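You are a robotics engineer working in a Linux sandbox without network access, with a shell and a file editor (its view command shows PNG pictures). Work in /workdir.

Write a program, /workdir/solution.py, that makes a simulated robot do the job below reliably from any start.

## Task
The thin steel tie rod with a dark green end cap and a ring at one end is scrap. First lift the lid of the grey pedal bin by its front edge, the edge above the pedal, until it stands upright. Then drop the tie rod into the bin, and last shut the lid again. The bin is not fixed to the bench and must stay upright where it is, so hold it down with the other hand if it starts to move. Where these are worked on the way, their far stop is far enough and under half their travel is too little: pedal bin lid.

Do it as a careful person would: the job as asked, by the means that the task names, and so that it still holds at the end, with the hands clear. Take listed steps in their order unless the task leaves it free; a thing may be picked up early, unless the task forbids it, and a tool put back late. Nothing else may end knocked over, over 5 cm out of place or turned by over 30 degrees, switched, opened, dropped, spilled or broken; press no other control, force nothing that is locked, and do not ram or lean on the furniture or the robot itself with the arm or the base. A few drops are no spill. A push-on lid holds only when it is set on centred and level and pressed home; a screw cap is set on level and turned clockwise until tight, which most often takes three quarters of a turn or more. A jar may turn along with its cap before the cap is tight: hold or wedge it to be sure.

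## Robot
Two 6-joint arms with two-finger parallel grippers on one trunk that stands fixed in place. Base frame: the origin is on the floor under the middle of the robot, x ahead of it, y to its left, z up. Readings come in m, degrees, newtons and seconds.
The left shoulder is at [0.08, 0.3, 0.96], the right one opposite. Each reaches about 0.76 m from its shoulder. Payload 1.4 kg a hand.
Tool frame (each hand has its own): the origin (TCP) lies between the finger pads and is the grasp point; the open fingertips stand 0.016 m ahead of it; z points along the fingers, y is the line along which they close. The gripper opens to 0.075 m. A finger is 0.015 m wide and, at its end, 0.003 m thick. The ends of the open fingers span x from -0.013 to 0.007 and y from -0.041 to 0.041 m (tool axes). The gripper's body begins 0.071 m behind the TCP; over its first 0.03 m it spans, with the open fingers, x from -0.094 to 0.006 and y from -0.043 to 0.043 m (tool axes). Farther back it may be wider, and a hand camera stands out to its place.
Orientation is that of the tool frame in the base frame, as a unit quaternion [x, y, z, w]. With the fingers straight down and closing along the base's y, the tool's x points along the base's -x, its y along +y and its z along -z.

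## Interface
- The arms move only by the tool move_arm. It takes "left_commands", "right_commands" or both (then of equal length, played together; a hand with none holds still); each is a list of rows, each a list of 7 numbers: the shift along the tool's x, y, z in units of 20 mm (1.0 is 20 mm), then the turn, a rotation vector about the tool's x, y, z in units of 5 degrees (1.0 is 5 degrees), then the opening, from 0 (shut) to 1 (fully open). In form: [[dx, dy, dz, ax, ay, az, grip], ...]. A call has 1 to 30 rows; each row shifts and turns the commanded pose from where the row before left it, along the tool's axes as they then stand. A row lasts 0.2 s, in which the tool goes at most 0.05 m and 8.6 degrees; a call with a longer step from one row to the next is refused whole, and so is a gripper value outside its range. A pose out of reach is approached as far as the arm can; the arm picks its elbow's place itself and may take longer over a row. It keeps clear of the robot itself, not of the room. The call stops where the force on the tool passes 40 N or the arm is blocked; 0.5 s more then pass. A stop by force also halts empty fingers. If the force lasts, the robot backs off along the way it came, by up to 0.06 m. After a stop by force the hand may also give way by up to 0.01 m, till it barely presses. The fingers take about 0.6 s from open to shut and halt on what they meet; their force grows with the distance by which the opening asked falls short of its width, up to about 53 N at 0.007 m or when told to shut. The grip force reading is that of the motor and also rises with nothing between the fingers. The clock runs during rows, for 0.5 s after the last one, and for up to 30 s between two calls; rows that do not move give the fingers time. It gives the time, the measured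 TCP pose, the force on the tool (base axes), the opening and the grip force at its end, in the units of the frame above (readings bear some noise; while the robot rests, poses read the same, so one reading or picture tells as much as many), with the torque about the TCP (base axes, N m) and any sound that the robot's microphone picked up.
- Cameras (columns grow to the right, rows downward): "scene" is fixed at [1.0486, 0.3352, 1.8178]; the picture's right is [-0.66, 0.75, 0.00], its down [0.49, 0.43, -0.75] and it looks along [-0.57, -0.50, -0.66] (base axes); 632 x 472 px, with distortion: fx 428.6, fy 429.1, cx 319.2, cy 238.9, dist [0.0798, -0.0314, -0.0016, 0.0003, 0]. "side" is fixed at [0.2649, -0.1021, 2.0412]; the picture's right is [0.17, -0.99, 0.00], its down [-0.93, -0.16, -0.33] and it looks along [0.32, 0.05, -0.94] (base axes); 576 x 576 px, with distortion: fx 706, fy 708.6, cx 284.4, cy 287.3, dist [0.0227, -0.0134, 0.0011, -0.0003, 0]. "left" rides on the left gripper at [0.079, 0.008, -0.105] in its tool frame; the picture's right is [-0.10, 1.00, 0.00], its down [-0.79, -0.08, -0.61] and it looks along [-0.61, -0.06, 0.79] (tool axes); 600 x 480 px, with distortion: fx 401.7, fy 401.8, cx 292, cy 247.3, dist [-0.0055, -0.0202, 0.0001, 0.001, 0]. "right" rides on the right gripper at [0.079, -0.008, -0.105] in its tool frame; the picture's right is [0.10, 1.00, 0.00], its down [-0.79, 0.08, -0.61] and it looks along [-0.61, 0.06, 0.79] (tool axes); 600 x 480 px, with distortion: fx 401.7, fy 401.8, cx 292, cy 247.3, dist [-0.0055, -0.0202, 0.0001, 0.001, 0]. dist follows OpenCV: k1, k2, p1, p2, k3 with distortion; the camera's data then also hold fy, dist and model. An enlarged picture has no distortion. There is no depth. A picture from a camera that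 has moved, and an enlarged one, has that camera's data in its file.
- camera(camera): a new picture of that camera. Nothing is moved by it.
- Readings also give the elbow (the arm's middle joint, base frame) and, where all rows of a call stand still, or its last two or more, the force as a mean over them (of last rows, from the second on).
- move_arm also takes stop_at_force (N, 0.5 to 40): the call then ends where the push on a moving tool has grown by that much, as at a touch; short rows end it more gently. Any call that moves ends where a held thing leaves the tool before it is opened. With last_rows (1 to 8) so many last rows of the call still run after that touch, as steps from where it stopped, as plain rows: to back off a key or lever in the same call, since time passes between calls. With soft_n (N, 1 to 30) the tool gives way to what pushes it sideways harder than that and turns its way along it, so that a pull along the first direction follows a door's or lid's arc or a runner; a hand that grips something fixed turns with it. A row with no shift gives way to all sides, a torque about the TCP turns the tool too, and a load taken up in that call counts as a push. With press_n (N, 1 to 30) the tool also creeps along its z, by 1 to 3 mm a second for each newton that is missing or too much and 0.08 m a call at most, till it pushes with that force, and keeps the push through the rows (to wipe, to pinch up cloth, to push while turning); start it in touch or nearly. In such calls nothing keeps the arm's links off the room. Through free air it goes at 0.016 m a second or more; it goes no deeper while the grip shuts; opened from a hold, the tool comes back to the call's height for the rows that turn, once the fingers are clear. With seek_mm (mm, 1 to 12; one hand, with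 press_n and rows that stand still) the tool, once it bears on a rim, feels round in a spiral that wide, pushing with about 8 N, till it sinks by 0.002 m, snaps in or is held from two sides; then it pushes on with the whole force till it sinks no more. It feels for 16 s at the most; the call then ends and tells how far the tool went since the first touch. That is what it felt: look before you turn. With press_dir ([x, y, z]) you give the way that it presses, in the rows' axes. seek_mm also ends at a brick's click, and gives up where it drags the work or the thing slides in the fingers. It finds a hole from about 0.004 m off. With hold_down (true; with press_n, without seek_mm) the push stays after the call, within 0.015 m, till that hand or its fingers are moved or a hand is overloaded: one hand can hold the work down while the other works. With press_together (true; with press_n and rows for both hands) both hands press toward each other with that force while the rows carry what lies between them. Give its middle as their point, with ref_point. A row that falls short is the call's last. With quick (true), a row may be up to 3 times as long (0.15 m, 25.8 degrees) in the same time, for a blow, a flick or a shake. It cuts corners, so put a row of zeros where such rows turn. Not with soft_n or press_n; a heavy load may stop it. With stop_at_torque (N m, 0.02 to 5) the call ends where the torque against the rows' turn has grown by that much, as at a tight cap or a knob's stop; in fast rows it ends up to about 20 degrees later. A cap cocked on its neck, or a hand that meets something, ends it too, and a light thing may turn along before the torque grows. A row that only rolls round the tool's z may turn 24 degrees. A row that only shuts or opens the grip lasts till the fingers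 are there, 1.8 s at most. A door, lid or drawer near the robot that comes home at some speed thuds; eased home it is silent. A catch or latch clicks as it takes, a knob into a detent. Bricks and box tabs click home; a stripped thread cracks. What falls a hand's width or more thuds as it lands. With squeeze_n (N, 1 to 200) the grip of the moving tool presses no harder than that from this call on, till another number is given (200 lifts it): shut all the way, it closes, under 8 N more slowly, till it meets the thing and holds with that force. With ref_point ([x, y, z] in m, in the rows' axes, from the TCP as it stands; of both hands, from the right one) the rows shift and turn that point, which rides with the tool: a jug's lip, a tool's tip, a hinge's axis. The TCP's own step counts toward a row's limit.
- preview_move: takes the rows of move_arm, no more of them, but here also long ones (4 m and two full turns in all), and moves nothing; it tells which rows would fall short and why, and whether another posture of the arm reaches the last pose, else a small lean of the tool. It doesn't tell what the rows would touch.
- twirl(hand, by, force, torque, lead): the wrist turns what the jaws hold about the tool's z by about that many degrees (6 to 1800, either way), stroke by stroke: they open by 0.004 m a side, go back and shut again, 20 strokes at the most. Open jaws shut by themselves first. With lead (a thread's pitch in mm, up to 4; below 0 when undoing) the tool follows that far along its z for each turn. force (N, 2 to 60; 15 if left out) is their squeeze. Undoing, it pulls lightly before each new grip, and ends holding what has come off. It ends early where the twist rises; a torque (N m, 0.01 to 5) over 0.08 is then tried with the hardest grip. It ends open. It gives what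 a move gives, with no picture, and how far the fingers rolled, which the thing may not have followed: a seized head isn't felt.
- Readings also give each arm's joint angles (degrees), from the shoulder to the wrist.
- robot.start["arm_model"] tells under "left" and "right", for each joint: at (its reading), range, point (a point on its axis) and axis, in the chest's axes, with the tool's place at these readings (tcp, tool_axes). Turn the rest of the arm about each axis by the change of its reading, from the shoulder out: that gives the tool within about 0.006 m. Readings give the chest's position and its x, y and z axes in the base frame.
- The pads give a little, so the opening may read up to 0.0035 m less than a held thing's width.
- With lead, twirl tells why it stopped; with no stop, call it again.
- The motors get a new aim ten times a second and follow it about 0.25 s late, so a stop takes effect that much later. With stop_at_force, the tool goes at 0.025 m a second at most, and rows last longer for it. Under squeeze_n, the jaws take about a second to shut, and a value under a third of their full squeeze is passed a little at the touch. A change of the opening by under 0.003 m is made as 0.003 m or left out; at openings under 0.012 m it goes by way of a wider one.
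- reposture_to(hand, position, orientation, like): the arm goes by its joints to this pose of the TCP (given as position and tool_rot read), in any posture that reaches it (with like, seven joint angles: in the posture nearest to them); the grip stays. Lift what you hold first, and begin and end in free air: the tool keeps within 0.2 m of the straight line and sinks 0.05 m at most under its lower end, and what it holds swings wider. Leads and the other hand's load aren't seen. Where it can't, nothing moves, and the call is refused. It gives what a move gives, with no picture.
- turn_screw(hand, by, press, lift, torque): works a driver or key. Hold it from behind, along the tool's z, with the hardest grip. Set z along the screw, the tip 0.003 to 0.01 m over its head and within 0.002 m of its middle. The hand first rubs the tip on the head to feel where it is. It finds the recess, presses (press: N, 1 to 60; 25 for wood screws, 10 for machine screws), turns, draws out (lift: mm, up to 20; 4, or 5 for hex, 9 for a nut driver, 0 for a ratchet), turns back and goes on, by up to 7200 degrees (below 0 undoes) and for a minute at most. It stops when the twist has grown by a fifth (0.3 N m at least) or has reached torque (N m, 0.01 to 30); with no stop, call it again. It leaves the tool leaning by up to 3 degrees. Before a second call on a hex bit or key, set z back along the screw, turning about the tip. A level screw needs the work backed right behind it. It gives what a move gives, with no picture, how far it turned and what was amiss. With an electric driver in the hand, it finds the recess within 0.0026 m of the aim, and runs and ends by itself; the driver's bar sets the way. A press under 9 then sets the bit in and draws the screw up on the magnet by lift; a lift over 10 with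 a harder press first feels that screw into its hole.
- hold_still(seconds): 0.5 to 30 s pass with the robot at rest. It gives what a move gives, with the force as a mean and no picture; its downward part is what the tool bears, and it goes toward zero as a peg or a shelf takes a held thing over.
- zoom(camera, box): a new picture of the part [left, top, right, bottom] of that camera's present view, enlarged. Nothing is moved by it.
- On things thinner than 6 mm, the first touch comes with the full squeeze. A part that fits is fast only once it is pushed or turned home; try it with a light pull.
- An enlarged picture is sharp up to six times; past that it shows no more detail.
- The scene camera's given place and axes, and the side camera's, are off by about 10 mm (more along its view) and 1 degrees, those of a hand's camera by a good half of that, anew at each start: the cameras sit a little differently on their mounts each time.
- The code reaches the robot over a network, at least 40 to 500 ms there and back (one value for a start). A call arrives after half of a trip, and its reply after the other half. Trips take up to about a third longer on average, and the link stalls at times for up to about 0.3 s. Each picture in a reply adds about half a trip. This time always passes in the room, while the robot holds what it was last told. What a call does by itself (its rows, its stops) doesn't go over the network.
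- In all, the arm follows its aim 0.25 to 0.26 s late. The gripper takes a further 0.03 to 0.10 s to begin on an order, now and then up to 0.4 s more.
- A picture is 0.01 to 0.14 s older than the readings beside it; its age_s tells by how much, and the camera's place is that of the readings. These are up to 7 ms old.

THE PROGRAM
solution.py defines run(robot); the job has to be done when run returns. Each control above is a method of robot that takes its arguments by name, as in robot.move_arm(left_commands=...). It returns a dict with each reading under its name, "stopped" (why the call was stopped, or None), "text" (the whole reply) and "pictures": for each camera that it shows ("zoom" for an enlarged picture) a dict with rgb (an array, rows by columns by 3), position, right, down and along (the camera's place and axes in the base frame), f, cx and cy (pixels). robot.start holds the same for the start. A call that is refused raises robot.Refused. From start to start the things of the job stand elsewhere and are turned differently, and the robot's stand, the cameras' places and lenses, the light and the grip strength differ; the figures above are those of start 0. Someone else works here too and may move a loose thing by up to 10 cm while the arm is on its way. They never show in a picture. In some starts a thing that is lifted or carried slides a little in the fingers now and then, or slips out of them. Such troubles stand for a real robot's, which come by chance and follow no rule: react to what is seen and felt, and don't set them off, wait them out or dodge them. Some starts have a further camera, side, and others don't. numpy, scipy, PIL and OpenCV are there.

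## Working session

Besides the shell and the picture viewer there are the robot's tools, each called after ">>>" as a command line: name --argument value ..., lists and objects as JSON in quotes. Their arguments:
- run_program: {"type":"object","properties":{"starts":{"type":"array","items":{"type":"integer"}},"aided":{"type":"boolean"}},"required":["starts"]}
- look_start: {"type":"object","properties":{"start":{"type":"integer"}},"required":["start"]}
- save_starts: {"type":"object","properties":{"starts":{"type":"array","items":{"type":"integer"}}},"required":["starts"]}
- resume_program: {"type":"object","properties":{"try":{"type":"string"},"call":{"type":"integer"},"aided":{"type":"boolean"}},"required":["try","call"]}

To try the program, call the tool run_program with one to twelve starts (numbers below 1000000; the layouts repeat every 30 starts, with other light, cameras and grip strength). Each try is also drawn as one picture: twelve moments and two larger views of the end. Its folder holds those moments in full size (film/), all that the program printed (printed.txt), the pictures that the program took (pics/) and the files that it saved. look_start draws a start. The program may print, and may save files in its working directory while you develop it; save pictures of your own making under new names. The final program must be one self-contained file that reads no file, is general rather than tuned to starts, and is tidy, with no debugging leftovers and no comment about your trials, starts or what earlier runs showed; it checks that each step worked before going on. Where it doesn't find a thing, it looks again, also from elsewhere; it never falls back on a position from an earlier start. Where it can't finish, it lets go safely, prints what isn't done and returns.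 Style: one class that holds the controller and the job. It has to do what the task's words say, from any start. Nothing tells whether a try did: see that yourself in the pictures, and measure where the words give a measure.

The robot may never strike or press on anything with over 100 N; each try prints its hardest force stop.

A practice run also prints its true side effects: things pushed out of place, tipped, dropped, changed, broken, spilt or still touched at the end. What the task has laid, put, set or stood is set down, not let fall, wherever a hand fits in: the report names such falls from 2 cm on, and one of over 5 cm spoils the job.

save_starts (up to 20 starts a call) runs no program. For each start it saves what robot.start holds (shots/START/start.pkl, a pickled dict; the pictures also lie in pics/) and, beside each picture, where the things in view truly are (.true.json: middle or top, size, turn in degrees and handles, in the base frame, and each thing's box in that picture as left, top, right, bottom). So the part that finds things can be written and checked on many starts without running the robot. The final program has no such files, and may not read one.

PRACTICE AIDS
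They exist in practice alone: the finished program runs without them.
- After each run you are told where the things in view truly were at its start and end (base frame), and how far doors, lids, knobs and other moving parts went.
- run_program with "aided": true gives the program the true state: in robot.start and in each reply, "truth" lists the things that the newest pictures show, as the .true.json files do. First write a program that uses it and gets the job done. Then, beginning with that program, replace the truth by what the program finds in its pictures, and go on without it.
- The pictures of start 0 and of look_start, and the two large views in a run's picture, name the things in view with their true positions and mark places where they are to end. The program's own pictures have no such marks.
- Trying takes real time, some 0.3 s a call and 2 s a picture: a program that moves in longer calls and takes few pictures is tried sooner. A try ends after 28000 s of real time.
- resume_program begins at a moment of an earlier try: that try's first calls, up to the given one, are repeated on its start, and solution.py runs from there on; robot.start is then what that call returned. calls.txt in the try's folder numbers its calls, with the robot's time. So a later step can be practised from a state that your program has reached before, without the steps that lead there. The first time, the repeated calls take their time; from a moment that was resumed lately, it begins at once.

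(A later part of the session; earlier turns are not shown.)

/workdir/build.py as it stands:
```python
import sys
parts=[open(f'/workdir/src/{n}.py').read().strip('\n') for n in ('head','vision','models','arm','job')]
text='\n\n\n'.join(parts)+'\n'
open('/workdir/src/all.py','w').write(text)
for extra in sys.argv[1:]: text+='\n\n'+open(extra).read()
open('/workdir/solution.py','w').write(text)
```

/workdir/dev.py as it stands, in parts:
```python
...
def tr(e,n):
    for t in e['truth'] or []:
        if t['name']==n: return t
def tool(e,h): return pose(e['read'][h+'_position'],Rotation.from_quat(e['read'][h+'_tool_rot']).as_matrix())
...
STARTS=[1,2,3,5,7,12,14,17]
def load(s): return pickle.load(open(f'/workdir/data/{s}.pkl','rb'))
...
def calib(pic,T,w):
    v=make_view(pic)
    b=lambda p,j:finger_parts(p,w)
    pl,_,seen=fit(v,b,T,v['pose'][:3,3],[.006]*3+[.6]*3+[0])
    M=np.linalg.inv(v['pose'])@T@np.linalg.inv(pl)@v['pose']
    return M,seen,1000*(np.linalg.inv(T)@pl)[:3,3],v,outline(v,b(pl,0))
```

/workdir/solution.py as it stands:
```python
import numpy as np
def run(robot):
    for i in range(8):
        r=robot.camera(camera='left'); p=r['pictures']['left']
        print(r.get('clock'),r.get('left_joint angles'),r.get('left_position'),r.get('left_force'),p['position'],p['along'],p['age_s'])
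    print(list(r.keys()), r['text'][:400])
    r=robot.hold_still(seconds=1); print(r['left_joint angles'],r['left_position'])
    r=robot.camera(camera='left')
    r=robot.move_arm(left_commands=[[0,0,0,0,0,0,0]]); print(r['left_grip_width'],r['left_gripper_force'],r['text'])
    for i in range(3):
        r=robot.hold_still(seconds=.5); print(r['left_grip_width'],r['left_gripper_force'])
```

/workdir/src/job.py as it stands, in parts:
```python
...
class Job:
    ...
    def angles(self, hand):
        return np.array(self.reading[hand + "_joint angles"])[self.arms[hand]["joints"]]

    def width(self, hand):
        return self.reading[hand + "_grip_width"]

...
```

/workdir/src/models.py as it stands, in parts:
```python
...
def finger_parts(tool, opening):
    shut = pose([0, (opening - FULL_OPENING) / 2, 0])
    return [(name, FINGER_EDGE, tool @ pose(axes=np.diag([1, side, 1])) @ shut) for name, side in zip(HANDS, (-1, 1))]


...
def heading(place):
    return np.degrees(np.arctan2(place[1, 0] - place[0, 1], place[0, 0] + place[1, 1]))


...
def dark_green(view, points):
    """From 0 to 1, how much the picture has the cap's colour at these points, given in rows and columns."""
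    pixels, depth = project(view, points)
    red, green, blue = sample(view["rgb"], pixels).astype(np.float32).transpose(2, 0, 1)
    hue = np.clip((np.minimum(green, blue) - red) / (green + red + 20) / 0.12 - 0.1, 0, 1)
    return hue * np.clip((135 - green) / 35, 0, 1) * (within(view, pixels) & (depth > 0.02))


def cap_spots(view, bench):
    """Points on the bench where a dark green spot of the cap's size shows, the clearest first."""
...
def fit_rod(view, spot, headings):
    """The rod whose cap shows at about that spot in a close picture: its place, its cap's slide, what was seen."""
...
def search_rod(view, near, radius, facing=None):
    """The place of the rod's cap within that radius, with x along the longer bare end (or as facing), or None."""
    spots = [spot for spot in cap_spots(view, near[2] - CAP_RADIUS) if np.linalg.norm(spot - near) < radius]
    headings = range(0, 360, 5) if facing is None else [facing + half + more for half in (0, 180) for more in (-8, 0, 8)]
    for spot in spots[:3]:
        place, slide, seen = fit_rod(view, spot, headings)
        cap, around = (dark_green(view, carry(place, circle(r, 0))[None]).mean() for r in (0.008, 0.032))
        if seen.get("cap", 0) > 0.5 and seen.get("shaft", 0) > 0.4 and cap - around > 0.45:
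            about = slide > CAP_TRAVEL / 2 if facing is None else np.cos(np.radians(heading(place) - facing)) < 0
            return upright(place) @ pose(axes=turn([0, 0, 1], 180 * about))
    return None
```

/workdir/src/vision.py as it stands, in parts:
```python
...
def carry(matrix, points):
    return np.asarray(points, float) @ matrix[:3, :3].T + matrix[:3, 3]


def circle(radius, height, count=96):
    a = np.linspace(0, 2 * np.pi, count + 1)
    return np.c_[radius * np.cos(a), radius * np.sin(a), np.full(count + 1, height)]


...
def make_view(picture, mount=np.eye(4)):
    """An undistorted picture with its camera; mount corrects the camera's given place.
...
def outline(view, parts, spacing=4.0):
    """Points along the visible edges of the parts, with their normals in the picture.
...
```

```bash
cd /workdir; sed -n 1,420p src/job.py
```

```text
UPRIGHT, SHUT = 91.5, -1.5
LID_STAGES = (45, 60, 76)
ROD_GRIP_AT, ROD_OPENING, EMPTY = 0.04, 0.05, 0.0007
TRIES = 6


class Job:
    """Drives both arms and does the job. A step that goes wrong raises RuntimeError and is tried again."""

    def __init__(self, robot):
        self.robot, self.reading, self.heard = robot, robot.start, ""
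        self.cameras = [name for name in robot.start["pictures"] if name not in HANDS]
        self.arms = {hand: make_arm(robot.start, hand) for hand in HANDS}
        self.aim = {hand: self.read_tool(hand) for hand in HANDS}
        self.home = dict(self.aim)
        self.opening = {hand: FULL_OPENING for hand in HANDS}
        self.errors = {hand: (np.eye(4), np.eye(4)) for hand in HANDS}
        self.mounts = {hand: self.fit_mount(hand, robot.start["pictures"][hand]) for hand in HANDS}
        self.bin, self.bin_seen_by, self.bin_slides, self.steady_hand = None, {}, False, None
        self.lid, self.lid_hand, self.tab_grip = 0.0, None, None
        self.rod, self.rod_hand, self.rod_grip, self.rod_left_over_bin = None, None, None, False

    # Readings

    def read_tool(self, hand):
        return pose(self.reading[hand + "_position"], Rotation.from_quat(self.reading[hand + "_tool_rot"]).as_matrix())

    def tool(self, hand):
        """Where the tool is, with the known error of its reading taken out."""
        shift, twist = self.errors[hand]
        return shift @ self.read_tool(hand) @ twist

    def as_read(self, hand, poses):
        shift, twist = self.errors[hand]
        return np.linalg.inv(shift) @ np.asarray(poses) @ np.linalg.inv(twist)

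    def anchor(self, hand, read, true):
        """Take it that the tool is at the true pose when it reads that pose."""
        self.errors[hand] = pose(true[:3, 3] - read[:3, 3]), pose(axes=read[:3, :3].T @ true[:3, :3])

    def angles(self, hand):
        return np.array(self.reading[hand + "_joint angles"])[self.arms[hand]["joints"]]

    def width(self, hand):
        return self.reading[hand + "_grip_width"]

    def shoulder(self, hand):
        return self.arms[hand]["points"][1]

    # Room to move

    def balls(self, hand, angles, opening=None):
        """For rows of joint angles: balls (x, y, z, radius) that cover the forearm, the hand and what it holds."""
        shift, twist = self.errors[hand]
        tools, joints, _ = posture(self.arms[hand], angles)
        own = hand_balls(self.opening[hand] if opening is None else opening)
        if hand == self.rod_hand:
            own = np.vstack([own, np.c_[carry(np.linalg.inv(self.rod_grip), ROD_BALLS[:, :3]), ROD_BALLS[:, 3]]])
        forearm = np.hstack([np.linspace(joints[:, 2], joints[:, 3], 6, axis=1), joints[:, 4:]])
        carried = np.array([carry(tool, own[:, :3]) for tool in tools @ twist])
        radii = np.r_[np.full(forearm.shape[1], FOREARM_RADIUS), own[:, 3]]
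        return np.dstack([np.hstack([forearm, carried]) + shift[:3, 3], np.tile(radii, (len(angles), 1))])

    def balls_now(self, hand):
        return self.balls(hand, self.angles(hand)[None])[0]

    def bin_solids(self):
        parts = [] if self.bin is None else bin_parts(self.bin, self.lid)
        return [(shape, place) for name, shape, place in parts if name in ("body", "lid", "tab", "pedal")]

    def clearance(self, hand, angles, opening=None):
        """For rows of joint angles: how far the arm stays from the bin and from the other arm."""
        balls, other = self.balls(hand, angles, opening), self.balls_now(other_hand(hand))
        gaps = [(np.linalg.norm(balls[:, :, None, :3] - other[:, :3], axis=3) - other[:, 3]).min(axis=2)]
        gaps += [gap(balls[..., :3], shape, place) for shape, place in self.bin_solids()]
        return (np.min(gaps, axis=0) - balls[..., 3]).min(axis=1)

    def room(self, hand, poses, opening=None):
        """The clearance at each pose of the tool, or -1 where the arm doesn't reach."""
        angles, miss = solve(self.arms[hand], self.as_read(hand, poses))
        return np.where(miss < 0.001, self.clearance(hand, angles, opening), -1)

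    # Motion

    def send(self, hand, aims, step=0.03, **options):
        """Command the hand through these poses, given as it reads them and drawn in to its reach."""
        angles, miss = solve(self.arms[hand], np.asarray(aims), self.angles(hand))
        if miss.max() > 0.03:
            raise RuntimeError(f"the {hand} hand can't reach that far")
        rows, last, grip = [], self.aim[hand], self.opening[hand] / FULL_OPENING
        for aim in np.where(miss[:, None, None] < 0.001, aims, posture(self.arms[hand], angles)[0]):
            shift = aim[:3, 3] - last[:3, 3]
            twist = Rotation.from_matrix(last[:3, :3].T @ aim[:3, :3]).as_rotvec(degrees=True)
            count = int(max(np.linalg.norm(shift) / step, np.linalg.norm(twist) / 6)) + 1
            for done in range(count):
                axes = last[:3, :3] @ Rotation.from_rotvec(twist * done / count, degrees=True).as_matrix()
                rows.append(np.r_[shift @ axes / count / 0.02, twist / count / 5, grip].tolist())
            last = aim
        for first in range(0, len(rows), 30):
            self.reading = self.robot.move_arm(**{hand + "_commands": rows[first:first + 30]}, **options)
            self.heard += str(self.reading.get("heard", ""))
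            if self.reading["stopped"]:
                self.aim[hand] = self.read_tool(hand)
                raise RuntimeError(f"the {hand} hand was stopped: {self.reading['stopped']}")
        self.aim[hand] = last

    def set_opening(self, hand, opening, **options):
        self.opening[hand] = opening
        self.send(hand, [self.aim[hand]], **options)

    def shift_to(self, hand, goal, step=0.01):
        """Go straight to a pose nearby, keeping the lead that the command has over the soft arm."""
        lead = self.aim[hand][:3, 3] - self.read_tool(hand)[:3, 3]
        self.send(hand, [pose(lead) @ self.as_read(hand, goal)], step)

    def settle(self, hand, goal):
        for _ in range(3):
            self.shift_to(hand, goal)
            if np.linalg.norm(self.tool(hand)[:3, 3] - goal[:3, 3]) < 0.002:
                break

    def back_off(self, hand):
        self.send(hand, [self.aim[hand] @ pose([0, 0, -0.06])], 0.015)

    def travel(self, hand, goal):
        """Go to a pose by the shortest way of the joints that stays up and clear of the bin and the other arm."""
        arm, wanted = self.arms[hand], self.as_read(hand, goal)
        ends = np.vstack([solve(arm, self.aim[hand][None], self.angles(hand))[0], solve(arm, wanted[None])[0]])
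        end_room, end_spots = self.clearance(hand, ends), posture(arm, ends)[0][:, :3, 3]
        scatter = np.random.default_rng(0).normal(size=(800, 6)) * np.linspace(0, 40, 800)[:, None]
        vias = np.clip(ends.mean(axis=0) + scatter, arm["low"], arm["high"])
        for via in sorted(vias, key=lambda via: np.linalg.norm(via - ends, axis=1).sum()):
            path = np.vstack([np.linspace(a, b, int(np.abs(b - a).max() / 4) + 2)[1:]
                              for a, b in ((ends[0], via), (via, ends[1]))])
            tools = posture(arm, path)[0]
            spots = tools[:, :3, 3]
            needed = (end_room - 0.008 + 0.2 * np.linalg.norm(spots[:, None] - end_spots, axis=2)).min(axis=1)
            stays_up = spots[:, 2].min() > end_spots[:, 2].min() - 0.015 and spots[:, 0].min() > 0.17
            if stays_up and np.all(self.clearance(hand, path) > np.minimum(needed, 0.055)):
                self.send(hand, [*tools[:-1], wanted])
                return
        raise RuntimeError(f"the {hand} hand has no clear way")

    def go_home(self, hand):
        """Bring the open hand back to where it began, or nearer to the trunk if the bin is close to that place."""
        self.errors[hand], self.opening[hand] = (np.eye(4), np.eye(4)), FULL_OPENING
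        homes = [pose([-back, 0, 0]) @ self.home[hand] for back in (0, 0.04, 0.08, 0.12)]
        self.travel(hand, homes[np.argmax(np.minimum(self.room(hand, homes), 0.05))])

    # Pictures

    def fit_mount(self, hand, picture):
        """How well the fingers show in the hand's picture, and the correction of its camera's place that they give."""
        view, tool = make_view(picture), self.read_tool(hand)
        place, _, seen = fit(view, lambda place, _: finger_parts(place, self.width(hand)), tool, view["pose"][:3, 3],
                             [0.006, 0.006, 0.006, 0.6, 0.6, 0.6, 0])
        return seen.get("all", 0), np.linalg.inv(view["pose"]) @ tool @ np.linalg.inv(place) @ view["pose"]

    def hand_view(self, hand):
        picture = self.robot.camera(camera=hand)["pictures"][hand]
        if self.mounts[hand][0] < 0.8:
            self.mounts[hand] = max(self.mounts[hand], self.fit_mount(hand, picture), key=lambda mount: mount[0])
        view = make_view(picture, self.mounts[hand][1])
        view["pose"] = self.tool(hand) @ np.linalg.inv(self.read_tool(hand)) @ view["pose"]
        view["masks"] = [(FINGER, place) for _, _, place in finger_parts(self.tool(hand), self.width(hand))]
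        return view

    def fixed_view(self, camera):
        return make_view(self.robot.camera(camera=camera)["pictures"][camera])

    def close_up(self, camera, spot, radius):
        """An enlarged view of the surroundings of a spot by a fixed camera, with the arms masked out."""
        whole = make_view(self.robot.start["pictures"][camera])
        middle, depth = project(whole, spot)
        size = np.array(whole["rgb"].shape[1::-1])
        half = min(radius * whole["lens"][0, 0] / depth, size.min() / 2)
        middle = np.clip(middle, half, size - half)
        box = np.r_[middle - half, middle + half].astype(int).tolist()
        view = make_view(self.robot.zoom(camera=camera, box=box)["pictures"]["zoom"])
        view["balls"] = np.vstack([self.balls_now(hand) for hand in HANDS]) + [0, 0, 0, 0.01]
        return view

    # The bin

    def find_bin(self):
        """Find the shut bin with the fixed cameras; failing that, draw the hands up and look with theirs as well."""
        places = self.spot_bin()
        if not places:
            for hand in HANDS:
                self.travel(hand, pose(self.shoulder(hand) + [0.17, 0, 0.08], pointing([0.5, -self.shoulder(hand)[1]], 50)))
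            views = [self.hand_view(hand) for hand in HANDS]
            places = self.spot_bin() or [fit_shut_bin(view, search_bin(view)) for view in views]
        middles = [place @ pose([0, 0, 0.2]) for place in places if place is not None]
        if not middles:
            raise RuntimeError("the bin wasn't found")
        self.bin, self.lid = upright(np.mean(middles, axis=0)) @ pose([0, 0, -0.2]), 0.0

    def spot_bin(self):
        """The places of the shut bin by the fixed cameras that show it."""
        self.bin_seen_by = {}
        for camera in self.cameras:
            place = search_bin(self.fixed_view(camera))
            if place is not None:
                place = fit_shut_bin(self.close_up(camera, carry(place, [0, 0, 0.2]), 0.26), place)
            if place is not None:
                self.bin_seen_by[camera] = place
        return list(self.bin_seen_by.values())

    def measure_bin(self, angles):
        """The lid's angle, near one of these, and whether the bin has moved; None if no fixed camera shows that."""
        best = 0.55, None, None
        for camera, before in self.bin_seen_by.items():
            view = self.close_up(camera, carry(lid_place(before, np.mean(angles) / 2), [0, 0, 0.3]), 0.36)
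            trust, place, angle = fit_bin_and_lid(view, before, angles)
            if trust > best[0]:
                best = trust, angle, np.linalg.inv(before) @ place
            if trust > 0.72:
                break
        _, angle, change = best
        if angle is None:
            return None
        corners = np.array([[0, 0, 0], TAB, HINGE])
        has_moved = np.linalg.norm(carry(change, corners) - corners, axis=1).max() > 0.014
        if has_moved:
            self.bin_seen_by = {camera: before @ upright(change) for camera, before in self.bin_seen_by.items()}
            self.bin = self.bin @ upright(change)
        return angle, has_moved

    def survey_bin(self):
        """With no hand on the bin: see where it stands and how far its lid is open."""
        measured = self.measure_bin(range(0, 96, 2))
        if measured is None and self.bin_seen_by:
            for hand in HANDS:
                self.go_home(hand)
            measured = self.measure_bin(range(0, 96, 2))
        if measured is not None:
            self.lid = measured[0] if measured[0] > 3 else 0.0
        elif self.lid < 3:
            self.find_bin()

    def hold_bin(self):
        """Lay the other hand's shut fingers across the front of the rim and keep pressing down."""
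        if self.steady_hand:
            return
        hand = other_hand(self.lid_hand)
        spots = [spot for spot in circle(BIN_RADIUS - 0.02, BIN_HEIGHT + 0.045, 24) if spot[1] > 0]
        poses = np.array([pose(spot, pointing(-spot, pitch)) for spot, pitch in product(spots, (25, 10))])
        room = self.room(hand, self.bin @ poses, 0)
        best = np.argmax(np.minimum(room, 0.015) + 0.1 * poses[:, 1, 3])
        if room[best] < 0.005:
            raise RuntimeError("the bin slides, and the other hand has no room to hold it")
        self.opening[hand] = 0
        self.travel(hand, self.bin @ poses[best])
        self.steady_hand = hand
        self.send(hand, [self.aim[hand]] * 15, press_n=8, press_dir=(-poses[best, 2, :3]).tolist(), hold_down=True)

    def release_bin(self):
        hand, self.steady_hand = self.steady_hand, None
        if hand:
            self.aim[hand] = self.read_tool(hand)
            self.send(hand, [pose([0, 0, 0.05]) @ self.aim[hand]], 0.015)
            self.go_home(hand)

    # The lid

    def plan_tab_grip(self, hands, sides):
        """The hand, the end of the tab and the slant of the fingers with which the lid's whole way is within reach."""
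        options = []
        for hand, side, slant in product(hands, sides, (8, 4, 0, -3)):
            arc = [lid_place(self.bin, angle) @ tab_pose(side, slant) for angle in np.linspace(0, UPRIGHT, 10)]
            options.append((solve(self.arms[hand], self.as_read(hand, arc))[1].max(), hand, side, slant))
        miss, *choice = min(options, key=lambda option: max(option[0], 0.001))
        if miss > 0.025:
            raise RuntimeError("no hand can take the lid all the way")
        return choice

    def sight_tab(self, hand, shift, tilt):
        """Correct the hand's pose by where its camera shows the bin, expected to within about that shift and tilt."""
        tab = carry(lid_place(self.bin, self.lid), TAB)
        place, _, seen = fit(self.hand_view(hand), lambda place, _: bin_parts(place, self.lid), self.bin, tab,
                             [shift] * 3 + [tilt] * 3 + [0], tries=8)
        off = np.linalg.norm(carry(lid_place(place, self.lid), TAB) - tab)
        if min(seen.get(name, 0) for name in ("all", "lid", "tab")) < 0.45 or off > 3.5 * shift:
            raise RuntimeError("the lid's front edge isn't where it was expected")
        self.anchor(hand, self.read_tool(hand), self.bin @ np.linalg.inv(place) @ self.tool(hand))

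    def take_tab(self):
        """Come up to the lid's front edge in looks that get closer, and pinch its tab."""
        hand, side, _ = self.plan_tab_grip(HANDS, (1, -1))
        lookouts = [lid_place(self.bin, self.lid) @ tab_pose(side, slant, back, 0.06, 0.07, 10)
                    for back, slant in product((0.16, 0.13, 0.1), (20, 10, 0))]
        self.opening[hand] = FULL_OPENING
        self.travel(hand, lookouts[np.argmax(np.minimum(self.room(hand, lookouts), 0.05))])
        measured = self.measure_bin([self.lid])
        if measured is not None and measured[1]:
            raise RuntimeError("the bin has been moved")
        self.sight_tab(hand, 0.02, 2.5)
        # The arm's own reading places the bin better than a far camera does.
        shift, twist = self.errors[hand]
        self.bin, self.errors[hand] = np.linalg.inv(shift) @ self.bin, (np.eye(4), twist)

        lid = lid_place(self.bin, self.lid)
        self.travel(hand, lid @ tab_pose(side, 8, 0.07, 0, 0.04, 8))
        self.sight_tab(hand, 0.007, 1.5)
        self.lid_hand, self.tab_grip = hand, tab_pose(side, self.plan_tab_grip([hand], [side])[2])
        self.settle(hand, lid @ self.tab_grip @ pose([0, 0, -0.04]))
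        self.sight_tab(hand, 0.004, 1.2)
        self.settle(hand, lid @ self.tab_grip @ pose([0, 0, -0.02]))
        self.settle(hand, lid @ self.tab_grip)
        self.set_opening(hand, 0, squeeze_n=15)
        self.anchor(hand, self.aim[hand], lid @ self.tab_grip)
        self.check_tab()

    def check_tab(self):
        if not 0.002 < self.width(self.lid_hand) < 0.009:
            raise RuntimeError("the lid's tab isn't between the fingers")

    def release_lid(self):
        self.release_bin()
        hand, self.lid_hand = self.lid_hand, None
        if hand:
            self.set_opening(hand, FULL_OPENING)
            self.back_off(hand)

    def swing_lid(self, goal):
        """Lead the lid round its hinge to that angle, gently at the end, and give the angle that it truly has."""
        hand = self.lid_hand
        self.check_tab()
        angles = goal + (self.lid - goal) * np.linspace(1, 0, int(abs(goal - self.lid) / 2) + 4)[1:] ** 1.3
        self.send(hand, self.as_read(hand, [lid_place(self.bin, angle) @ self.tab_grip for angle in angles]))
        self.lid = goal
        self.check_tab()
        angle, has_moved = self.measure_bin(np.clip(goal + np.arange(-10, 9, 2), 0, 94)) or (goal, False)
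        if has_moved:
            self.bin_slides, self.lid = True, angle
            self.anchor(hand, self.aim[hand], lid_place(self.bin, angle) @ self.tab_grip)
        return angle

    def move_lid(self, goal):
        """Swing the lid in stages; once the bin has moved, the other hand holds it down while the rim is free."""
        if self.lid_hand is None:
            self.take_tab()
        low, high = sorted((self.lid, goal))
        stages = sorted((stage for stage in LID_STAGES if low + 3 < stage < high - 3), reverse=bool(goal < self.lid))
        for stage in stages + [goal]:
            if self.bin_slides and min(stage, self.lid) > LID_STAGES[0] - 8:
                self.hold_bin()
            else:
                self.release_bin()
            angle = self.swing_lid(stage)
        if abs(goal - angle) > 4:
            angle = self.swing_lid(self.lid + np.clip(0.7 * (goal - angle), -6, 6))
        self.release_bin()
        return angle

    # The rod

    def spot_rod(self):
        """The rod's place by the fixed cameras, or None."""
        for camera, bin_seen in self.bin_seen_by.items():
            as_seen = bin_seen @ np.linalg.inv(self.bin)
            for spot in cap_spots(self.fixed_view(camera), bin_seen[2, 3])[:2]:
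                view = self.close_up(camera, spot, 0.13)
                view["masks"] = [(shape, as_seen @ place) for shape, place in self.bin_solids()]
                place = search_rod(view, spot, 0.03)
                if place is not None:
                    return pose(self.bin[:3, 3] - bin_seen[:3, 3]) @ place
        return None

    def look_over(self, hand, spot):
        """Hold the hand's camera over a spot on the bench; gives the rod's place if it shows there, else None."""
        poses = [pose(spot, turn([0, 0, 1], yaw) @ pointing(spot - self.shoulder(hand), pitch)) @ pose([0.05, aside, -0.17])
                 for aside, yaw, pitch in product((0, 0.05, -0.05), (0, 25, -25), (70, 60, 50))]
        room = np.minimum(self.room(hand, poses, FULL_OPENING), 0.06)
        if room.max() < 0.03:
            return None
        self.opening[hand] = FULL_OPENING
        self.travel(hand, poses[np.argmax(room)])
        return search_rod(self.hand_view(hand), spot, 0.25)

    def scan_for_rod(self):
        """Look with a free hand where the rod last lay and all round the bin; gives its place or None."""
        spots = [] if self.rod is None else [self.rod[:3, 3]]
        spots += [carry(self.bin, turn([0, 0, 1], angle) @ [0, distance, CAP_RADIUS])
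                  for distance, angle in [(0.27, 0), (0.47, 0)] + [(0.27, angle) for angle in (50, -50, 110, -110, 180)]]
        for hand in HANDS:
            if hand != self.lid_hand:
                for spot in spots:
                    place = self.look_over(hand, spot)
                    if place is not None:
                        return place
                self.go_home(hand)
        return None

    def plan_rod_grip(self, hand, rod):
        """The tool's pose in the rod's frame for a pinch on the bare shaft, fingertips on the bench; None if no room."""
        grips, costs = [], []
        for yaw, tilt, lean, more in product((0, 180), range(-10, 41, 10), range(-30, 31, 10), (0, 0.02, 0.04)):
            axes = turn([1, 0, 0], lean) @ turn([0, 0, 1], yaw) @ pointing([1, 0], 90 - tilt)
            lowest = min(axes[2] @ [0.004, side * 0.3 * ROD_OPENING, 0.016] for side in (-1, 1))
            depth = (CAP_RADIUS + 0.001 + lowest) / -axes[2, 2]
            grips.append(pose([ROD_GRIP_AT + more, 0, 0] + depth * axes[:, 2], axes))
            costs.append(0.0001 * abs(tilt - 20) + 0.0005 * abs(lean) + 0.2 * more)
        room = np.minimum(*(self.room(hand, rod @ np.array(grips) @ pose([0, 0, -back]), ROD_OPENING) for back in (0, 0.06)))
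        best = np.argmax(np.minimum(room, 0.02) - costs)
        return grips[best] if room[best] > 0.002 else None

    def plan_drop(self, hand, grip):
        """The pose at which the held rod hangs well inside the bin's mouth, the hand clear of the rim; or None."""
        middle = carry(self.bin, [0, 0, BIN_HEIGHT])
        way = unit((middle - self.shoulder(hand)) * [1, 1, 0])
        choices = product(np.arange(-0.04, 0.06, 0.015), (0.1, 0.115, 0.13, 0.15), (0, 10, 20, 35), (0, 25, -25, 45, -45))
        poses = np.array([pose(middle - short * way + [0, 0, height], pointing(way, pitch, roll))
                          for short, height, pitch, roll in choices])
        rods = np.array([carry(tool @ np.linalg.inv(grip), ROD_BALLS[:, :3]) for tool in poses])
        inside = BIN_RADIUS - np.linalg.norm((rods - middle)[..., :2], axis=2).max(axis=1)
        room = self.room(hand, poses, ROD_OPENING)
        best = np.argmax(2 * np.minimum(room, 0.04) + inside - 0.05 * poses[:, 2, 3] - 0.01 * np.abs(poses[:, 2, 1]))
        return poses[best] if room[best] > 0.015 and inside[best] > 0.02 else None
```

```bash
cd /workdir; sed -n 421,900p src/job.py
```

```text
    def choose_rod_hand(self, rod):
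        """The hand that can both take the rod and bring it over the bin; the one at the lid only if need be."""
        for hand in sorted(HANDS, key=lambda hand: hand == self.lid_hand):
            grip = self.plan_rod_grip(hand, rod)
            if grip is not None and self.plan_drop(hand, grip) is not None:
                return hand
        raise RuntimeError("no hand can take the rod where it lies")

    def sight_rod(self, hand):
        rod = search_rod(self.hand_view(hand), self.rod[:3, 3], 0.025, heading(self.rod))
        if rod is None:
            raise RuntimeError("the rod isn't where it was")
        self.rod = rod

    def pick_rod(self, hand):
        """Come down on the rod in looks that get closer, pinch its shaft and lift it."""
        rod = self.look_over(hand, self.rod[:3, 3])
        grip = None if rod is None else self.plan_rod_grip(hand, rod)
        if grip is None:
            raise RuntimeError("the rod doesn't lie where the hand can take it")
        self.rod, self.opening[hand] = rod, ROD_OPENING
        self.travel(hand, self.rod @ grip @ pose([0, 0, -0.06]))
        self.sight_rod(hand)
        self.settle(hand, self.rod @ grip @ pose([0, 0, -0.022]))
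        self.sight_rod(hand)
        self.settle(hand, self.rod @ grip @ pose([0, 0, -0.012]))
        self.shift_to(hand, self.rod @ grip, 0.005)
        self.set_opening(hand, 0, squeeze_n=200)
        self.rod_hand, self.rod_grip = hand, grip
        self.check_rod()
        self.send(hand, [pose([0, 0, 0.07]) @ self.aim[hand]], 0.012)
        self.check_rod()

    def check_rod(self):
        if self.width(self.rod_hand) < EMPTY:
            raise RuntimeError("the rod isn't between the fingers")

    def drop_rod(self):
        """Raise the rod beside the bin, swing it over the mouth and let it fall."""
        hand, here = self.rod_hand, self.tool(self.rod_hand)[:3, 3]
        drop = self.plan_drop(hand, self.rod_grip)
        if drop is None:
            raise RuntimeError("the hand with the rod doesn't reach over the bin")
        raised = pose([*here[:2], drop[2, 3]], pointing(here - self.shoulder(hand), 10))
        for goal in [raised, drop] if self.room(hand, [raised])[0] > 0.02 else [drop]:
            self.travel(hand, goal)
            self.check_rod()
        self.shift_to(hand, drop)
        self.check_rod()
        self.heard = ""
        self.set_opening(hand, ROD_OPENING)
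        self.send(hand, [self.aim[hand]] * 3)
        self.set_opening(hand, 0)
        if self.width(hand) > EMPTY:
            raise RuntimeError("the rod still hangs in the fingers")

    def withdraw(self):
        """Take empty hands up and away, noting whether the rod left them over the bin."""
        if self.rod_hand and self.width(self.rod_hand) < EMPTY:
            self.rod_left_over_bin = np.linalg.norm((self.tool(self.rod_hand) - self.bin)[:2, 3]) < BIN_RADIUS
            self.rod_hand = None
        for hand in HANDS:
            if hand not in (self.lid_hand, self.rod_hand):
                if self.bin is not None and self.tool(hand)[2, 3] < self.bin[2, 3] + 0.06:
                    self.back_off(hand)
                self.go_home(hand)

    def put_rod_back(self):
        hand = self.rod_hand
        if hand:
            self.travel(hand, self.rod @ self.rod_grip @ pose([0, 0, -0.06]))
            self.shift_to(hand, self.rod @ self.rod_grip @ pose([0, 0, -0.004]))
            self.set_opening(hand, ROD_OPENING)
            self.rod_hand = None
            self.withdraw()

    # The steps

    def open_lid(self):
        if self.lid < UPRIGHT - 6 and self.move_lid(UPRIGHT) < UPRIGHT - 6:
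            raise RuntimeError("the lid doesn't stand upright")

    def discard_rod(self):
        if self.rod_hand is None:
            rod = self.spot_rod()
            rod = self.scan_for_rod() if rod is None else rod
            if rod is None and self.rod_left_over_bin:
                return
            if rod is None:
                raise RuntimeError("the rod wasn't found")
            self.rod, self.rod_left_over_bin = rod, False
            hand = self.choose_rod_hand(rod)
            if hand == self.lid_hand:
                self.leave_lid()
            if self.lid < UPRIGHT - 6:
                self.open_lid()
                raise RuntimeError("the lid didn't stay up")
            self.pick_rod(hand)
        self.drop_rod()
        self.withdraw()
        if "thud" not in self.heard or self.spot_rod() is not None:
            raise RuntimeError("the rod may have missed the bin")

    def shut_lid(self):
        if self.lid > 0:
            self.move_lid(SHUT)
        self.release_lid()
        self.withdraw()
        self.survey_bin()
        if self.lid > 0:
            raise RuntimeError("the lid isn't shut")

    def leave_lid(self):
        self.release_lid()
        self.survey_bin()

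    def attempt(self, step, recover=None):
        """Whether the step worked within a few tries; recover runs before each further try."""
        for tried in range(TRIES):
            try:
                if tried and recover:
                    recover()
                step()
                return True
            except (RuntimeError, self.robot.Refused) as trouble:
                print(f"{step.__name__}: {trouble}")
        return False

    def run(self):
        opened = self.attempt(self.find_bin) and self.attempt(self.open_lid, self.leave_lid)
        dropped = opened and self.attempt(self.discard_rod, self.withdraw)
        if not dropped:
            self.attempt(self.withdraw)
            self.attempt(self.put_rod_back)
        shut = self.bin is not None and self.attempt(self.shut_lid, self.leave_lid)
        if not shut:
            self.attempt(self.release_lid)
            self.attempt(self.withdraw)
        undone = [name for name, done in (("lift the lid", opened), ("drop the tie rod into the bin", dropped),
                                          ("shut the lid", shut)) if not done]
        print("Not done: " + "; ".join(undone) if undone else "The tie rod is in the bin and the lid is shut.")


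def run(robot):
    Job(robot).run()
```

```bash
cd /workdir; cat t22.py; ls runs; ls runs/*|head -40; cat mont.py
```

```text
from dev import *
# rod acceptance on true and false spots
for s in STARTS:
    D=load(s); cap=np.array(tr(D['rodfar'],'tie rod end cap')['centre'])
    for k in ('rod_scene','rod_side','rodfar','rodnear','shut_scene','shut_side','up_side'):
        e=D[k]
        if not k.startswith('rodf') and not k.startswith('rodn'): v=make_view(e['pic'])
        else:
            T=tool(e,'left'); v=make_view(e['pic'],calib(e['pic'],T,.075)[0]); v['masks']=[(FINGER,p[2]) for p in finger_parts(T,.075)]
        for sp in cap_spots(v,.75)[:3]:
            pl,sl,seen=fit_rod(v,sp,range(0,360,5))
            c,a=(dark_green(v,carry(pl,circle(r,0))[None]).mean() for r in (.008,.032))
            true=np.linalg.norm(sp-cap)<.09
            ok=seen.get("cap", 0) > 0.5 and seen.get("shaft", 0) > 0.4 and c-a > 0.45
            if true or (c-a>.3): print(s,k,'T' if true else 'F',ok,np.round(1000*(pl[:3,3]-cap)),round(heading(pl),1),round(sl,1),[round(seen.get(n,-1),2) for n in('cap','shaft','ring','eye')],round(c,2),round(a,2))
002_start0
003_start0
004_start0
005_start1
005_start12
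005_start14
005_start17
005_start2
005_start3
005_start5
005_start7
006_start12
runs/002_start0:
calls.txt
film
film.png
pics
printed.txt
solution.py

runs/003_start0:
calls.txt
film
film.png
pics
printed.txt
solution.py

runs/004_start0:
calls.txt
film
film.png
pics
printed.txt
solution.py

runs/005_start1:
calls.txt
data.pkl
film
film.png
pics
printed.txt
solution.py

runs/005_start12:
calls.txt
data.pkl
film
film.png
pics
printed.txt
import sys, cv2, numpy as np
def mont(files, out, cols, w=None, labels=None):
    ims=[]
    for i,f in enumerate(files):
        im=cv2.imread(f) if isinstance(f,str) else f
        if w: im=cv2.resize(im,(w,int(im.shape[0]*w/im.shape[1])),interpolation=cv2.INTER_AREA if w<im.shape[1] else cv2.INTER_CUBIC)
        im=im.copy()
        if labels: cv2.putText(im,str(labels[i]),(3,14),0,0.5,(0,255,255),1)
        ims.append(im)
    H=max(i.shape[0] for i in ims); W=max(i.shape[1] for i in ims)
    rows=(len(ims)+cols-1)//cols
    M=np.zeros((rows*H,cols*W,3),np.uint8)
    for k,im in enumerate(ims):
        M[(k//cols)*H:(k//cols)*H+im.shape[0],(k%cols)*W:(k%cols)*W+im.shape[1]]=im
    cv2.imwrite(out,M)
if __name__=='__main__':
    mont(sys.argv[4:],sys.argv[1],int(sys.argv[2]),int(sys.argv[3]) or None,[f.split('/')[-1][:-4] for f in sys.argv[4:]])
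```

View /workdir/start0/pics/000_scene.png

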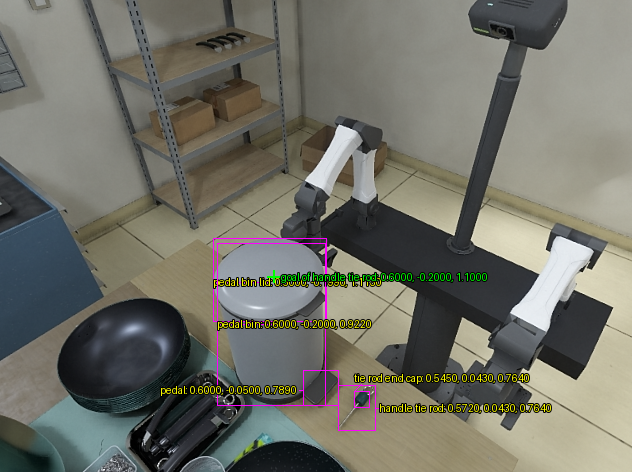

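```bash
cd /workdir; cat > t23.py <<'EOF'
from dev import *
import sys
rows=[]
for s in STARTS:
    D=load(s); cap=np.array(tr(D['rodfar'],'tie rod end cap')['centre'])
    for k in ('rod_scene','rod_side','rodfar','rodnear','shut_scene','shut_side','up_side'):
        e=D[k]
        if not k.startswith('rodf') and not k.startswith('rodn'): v=make_view(e['pic'])
        else:
            T=tool(e,'left'); v=make_view(e['pic'],calib(e['pic'],T,.075)[0]); v['masks']=[(FINGER,p[2]) for p in finger_parts(T,.075)]
        for sp in cap_spots(v,.75)[:3]:
            pl,sl,seen=fit_rod(v,sp,range(0,360,5))
            c,a=(dark_green(v,carry(pl,circle(r,0))[None]).mean() for r in (.008,.032))
            true=np.linalg.norm(sp-cap)<.09
            rows.append((s,k,true,[seen.get(n,0) for n in('cap','shaft','ring','eye','all')],c,a,sp))
pickle.dump(rows,open('rodrows.pkl','wb'))
for t in (True,False):
    for r in rows:
        if r[2]==t and ((t and (r[4]-2*r[5]<.7 or r[3][4]<.65)) or (not t and r[4]-r[5]>.35 and r[3][0]>.45)): print(t,r[0],r[1],np.round(r[3],2),round(float(r[4]),2),round(float(r[5]),2),np.round(r[6],2))
EOF
time python3 t23.py
```

```text
True 1 rodnear [0.58 0.56 0.7  0.46 0.58] 0.8 0.01 [0.51 0.08 0.76]
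True 1 shut_side [0.93 0.83 0.   0.   0.87] 0.58 0.0 [0.5  0.09 0.76]
True 5 rod_scene [0.82 0.24 0.69 0.78 0.59] 0.92 0.0 [0.51 0.09 0.76]
True 5 rodnear [0.55 0.76 0.82 0.35 0.62] 0.79 0.01 [0.56 0.08 0.76]
True 5 shut_side [0.87 0.84 0.85 0.96 0.87] 0.45 0.0 [0.54 0.08 0.76]
True 7 rodnear [0.51 0.58 0.74 0.65 0.62] 0.93 0.08 [0.52 0.08 0.76]
True 12 rodfar [0.27 0.62 0.52 0.33 0.43] 0.94 0.17 [0.62 0.01 0.76]
True 14 rodnear [0.58 0.67 0.72 0.61 0.64] 0.97 0.07 [0.56 0.08 0.76]
False 1 shut_side [0.54 0.7  0.19 0.11 0.43] 0.93 0.32 [ 0.82 -0.31  0.76]
False 1 shut_side [0.45 0.67 0.16 0.11 0.39] 0.69 0.09 [ 0.83 -0.23  0.76]
False 1 up_side [0.5  0.63 0.59 0.61 0.58] 0.96 0.32 [ 0.81 -0.32  0.76]
False 2 shut_scene [0.56 0.44 0.78 0.92 0.65] 0.77 0.27 [ 0.83 -0.26  0.76]
False 2 shut_side [0.62 0.67 0.18 0.11 0.44] 0.95 0.21 [ 0.87 -0.31  0.76]
False 2 shut_side [0.5  0.57 0.17 0.02 0.36] 0.62 0.09 [ 0.86 -0.22  0.76]
False 2 up_side [0.57 0.62 0.36 0.54 0.54] 0.83 0.23 [ 0.86 -0.32  0.76]
False 5 rodfar [0.65 0.   0.72 0.51 0.61] 0.66 0.03 [0.88 0.41 0.76]
False 5 rodnear [0.6  0.31 0.76 0.71 0.66] 0.96 0.22 [0.88 0.39 0.76]
False 5 shut_scene [0.54 0.64 0.46 0.31 0.51] 0.83 0.31 [ 0.79 -0.26  0.76]
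False 7 shut_side [0.64 0.86 0.22 0.24 0.53] 0.67 0.14 [ 0.86 -0.31  0.76]
False 7 up_side [0.57 0.7  0.54 0.45 0.58] 0.78 0.15 [ 0.85 -0.31  0.76]
False 12 rod_scene [0.48 0.31 0.   0.   0.39] 0.83 0.1 [0.72 0.06 0.76]
False 12 rodnear [0.52 0.02 0.18 0.3  0.29] 0.59 0.16 [ 0.81 -0.21  0.76]
False 12 shut_side [0.51 0.63 0.24 0.33 0.46] 0.97 0.3 [ 0.85 -0.37  0.76]
False 14 rod_scene [0.56 0.26 0.02 0.04 0.25] 0.49 0.02 [0.69 0.18 0.76]
False 14 shut_side [0.52 0.72 0.41 0.45 0.55] 1.0 0.29 [ 0.86 -0.31  0.76]
False 14 shut_side [0.57 0.55 0.   0.01 0.33] 0.58 0.05 [ 0.88 -0.24  0.76]
False 14 up_side [0.57 0.54 0.48 0.45 0.52] 1.0 0.39 [ 0.85 -0.32  0.76]
False 17 up_side [0.49 0.68 0.46 0.27 0.51] 0.99 0.07 [ 0.93 -0.31  0.76]
False 17 up_side [0.53 0.36 0.32 0.17 0.39] 0.53 0.06 [ 0.82 -0.8   0.76]
real	1m25.391s
user	1m48.395s
sys	0m1.706s
```

```bash
cd /workdir; python3 - <<'EOF'
p='src/models.py'
s=open(p).read()
s=s.replace('''    for spot in spots[:3]:
        place, slide, seen = fit_rod(view, spot, headings)
''','''    least = 0.6 if facing is None else 0.45
    for spot in spots[:3]:
        place, slide, seen = fit_rod(view, spot, headings)
''')
s=s.replace('''        if seen.get("cap", 0) > 0.5 and seen.get("shaft", 0) > 0.4 and cap - around > 0.45:
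''','''        if min(seen.get("all", 0), seen.get("cap", 0) + 0.15, seen.get("shaft", 0) + 0.15, cap - 2 * around) > least:
''')
open(p,'w').write(s)
EOF
cat > log.py <<'EOF'
import time as _time, pickle as _pickle
np.set_printoptions(precision=3, suppress=True, linewidth=200)
_LOG = []
_DEPTH = [0]
_FITS = []
_fit0 = fit


def _short(v):
    if isinstance(v, np.ndarray) and v.shape == (4, 4):
        return f"P{np.round(v[:3, 3], 4).tolist()}h{heading(v):.1f}"
    if isinstance(v, (list, tuple, range, np.ndarray)):
        v = list(v)
        return "[" + ",".join(_short(x) for x in v[:3]) + ("..]" if len(v) > 3 else "]")
    if isinstance(v, (float, np.floating)):
        return f"{v:.4g}"
    return str(v)


def _say(text):
    _LOG.append(text)
    open("log.txt", "a").write(text + "\n")


def fit(view, build, place, centre, sigmas, tries=4):
    out = _fit0(view, build, place, centre, sigmas, tries)
    _FITS.append((view, build(out[0], out[1]), out[2]))
    return out


def _draw(name):
    if not _FITS:
        return ""
    view, parts, seen = _FITS[-1]
    edges = outline(view, parts)
    im = np.ascontiguousarray(view["rgb"][..., ::-1]).copy()
    for p in edges["pixels"]:
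        cv2.circle(im, (int(round(p[0])), int(round(p[1]))), 1, (0, 255, 0), -1)
    cv2.imwrite(f"fit_{len(_LOG):03d}_{name}.jpg", im)
    _FITS.clear()
    return " seen " + " ".join(f"{k}:{v:.2f}" for k, v in sorted(seen.items()))


def _wrap(name):
    inner = getattr(Job, name)

    def outer(self, *args, **kw):
        t0, c0 = _time.process_time(), self.reading["clock"]
        _DEPTH[0] += 1
        if name in ("sight_tab", "sight_rod", "measure_bin", "look_over", "spot_rod", "spot_bin"):
            _FITS.clear()
        try:
            out = inner(self, *args, **kw)
            res = _short(out)
            return out
        except Exception as e:
            res = f"!! {type(e).__name__} {e}"
            raise
        finally:
            _DEPTH[0] -= 1
            extra = ""
            hand = args[0] if args and isinstance(args[0], str) and args[0] in HANDS else None
            if name in ("swing_lid", "take_tab"):
                hand = self.lid_hand
            if name in ("drop_rod",):
                hand = self.rod_hand
                extra += " heard " + self.heard
            if hand:
                shift, twist = self.errors[hand]
                extra += (f" | tool {np.round(self.tool(hand)[:3, 3], 4)} F {np.array(self.reading[hand + '_force'])} w {self.width(hand):.4f}"
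                          f" err {np.round(1000 * shift[:3, 3], 1)} {np.round(Rotation.from_matrix(twist[:3, :3]).as_rotvec(degrees=True), 1)}"
                          f" q {np.round(self.angles(hand)).astype(int)}")
            if name in ("sight_tab", "sight_rod", "measure_bin", "look_over", "spot_rod", "spot_bin"):
                extra += _draw(name)
            if name in ("sight_tab", "find_bin", "survey_bin") and self.bin is not None:
                extra += " bin " + _short(self.bin) + f" lid {self.lid:.1f}"
            if name == "sight_rod":
                extra += " rod " + _short(self.rod)
            _say(f"{self.reading['clock']:6.1f} {'  ' * _DEPTH[0]}{name}({','.join(_short(a) for a in args)}) -> {res} cpu {_time.process_time() - t0:.1f}{extra}")
    outer.__name__ = name
    setattr(Job, name, outer)


for _n in ("find_bin spot_bin measure_bin survey_bin hold_bin release_bin plan_tab_grip sight_tab take_tab release_lid swing_lid move_lid "
           "spot_rod look_over scan_for_rod plan_rod_grip plan_drop choose_rod_hand sight_rod pick_rod drop_rod withdraw put_rod_back "
           "open_lid discard_rod shut_lid leave_lid travel go_home settle shift_to set_opening").split():
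    if hasattr(Job, _n):
        _wrap(_n)
EOF
python3 build.py log.py; python3 -c "
import ast;ast.parse(open('/workdir/solution.py').read())"
```

```text
(no output)
```

>>> run_program --starts '[0]'

```text
start 0: the program ran to its end; ended at 129 s after 70 calls; force stops 0; side effects: none; picture: runs/007_start0/film.png
truly, at the start (base frame, m): pedal bin lid middle [0.6, -0.199, 1.113], turned to -0.0 degrees (shut 0.0, open 94.0); handle tie rod middle [0.572, 0.043, 0.764], turned -90.0 degrees; pedal bin middle [0.6, -0.2, 0.922], turned -180.0 degrees; tie rod end cap middle [0.545, 0.043, 0.764], slid to 0.0002 (shut 0.0, open 0.08); pedal middle [0.6, -0.05, 0.789], turned to -0.0 degrees (shut 0.0, open 6.0); wok handle middle [0.822, 0.33, 0.811], turned -74.0 degrees
truly, at the end (base frame, m): pedal bin lid middle [0.602, -0.2, 1.113], turned to -0.0 degrees (shut 0.0, open 94.0); handle tie rod middle [0.548, -0.233, 0.788], turned 9.0 degrees; pedal bin middle [0.602, -0.201, 0.922], turned -180.0 degrees; tie rod end cap middle [0.544, -0.208, 0.788], slid to 0.0014 (shut 0.0, open 0.08); pedal middle [0.601, -0.051, 0.789], turned to -0.0 degrees (shut 0.0, open 6.0); wok handle middle [0.822, 0.33, 0.811], turned -74.0 degrees; nut middle [0.828, 0.245, 0.815], turned 16.0 degrees
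truly, parts that move: pedal bin lid turns from 0 (shut) to 94 (open) degrees: -0 at the start, -0 to 90.7 on the way, -0 at the end; tie rod end cap slides from 0 (shut) to 80 (open) mm: 0.2 at the start, -0 to 1.5 on the way, 1.4 at the end; pedal turns from 0 (shut) to 6 (open) degrees: -0 at the start, -0 to -0 on the way, -0 at the end
The tie rod is in the bin and the lid is shut.
```

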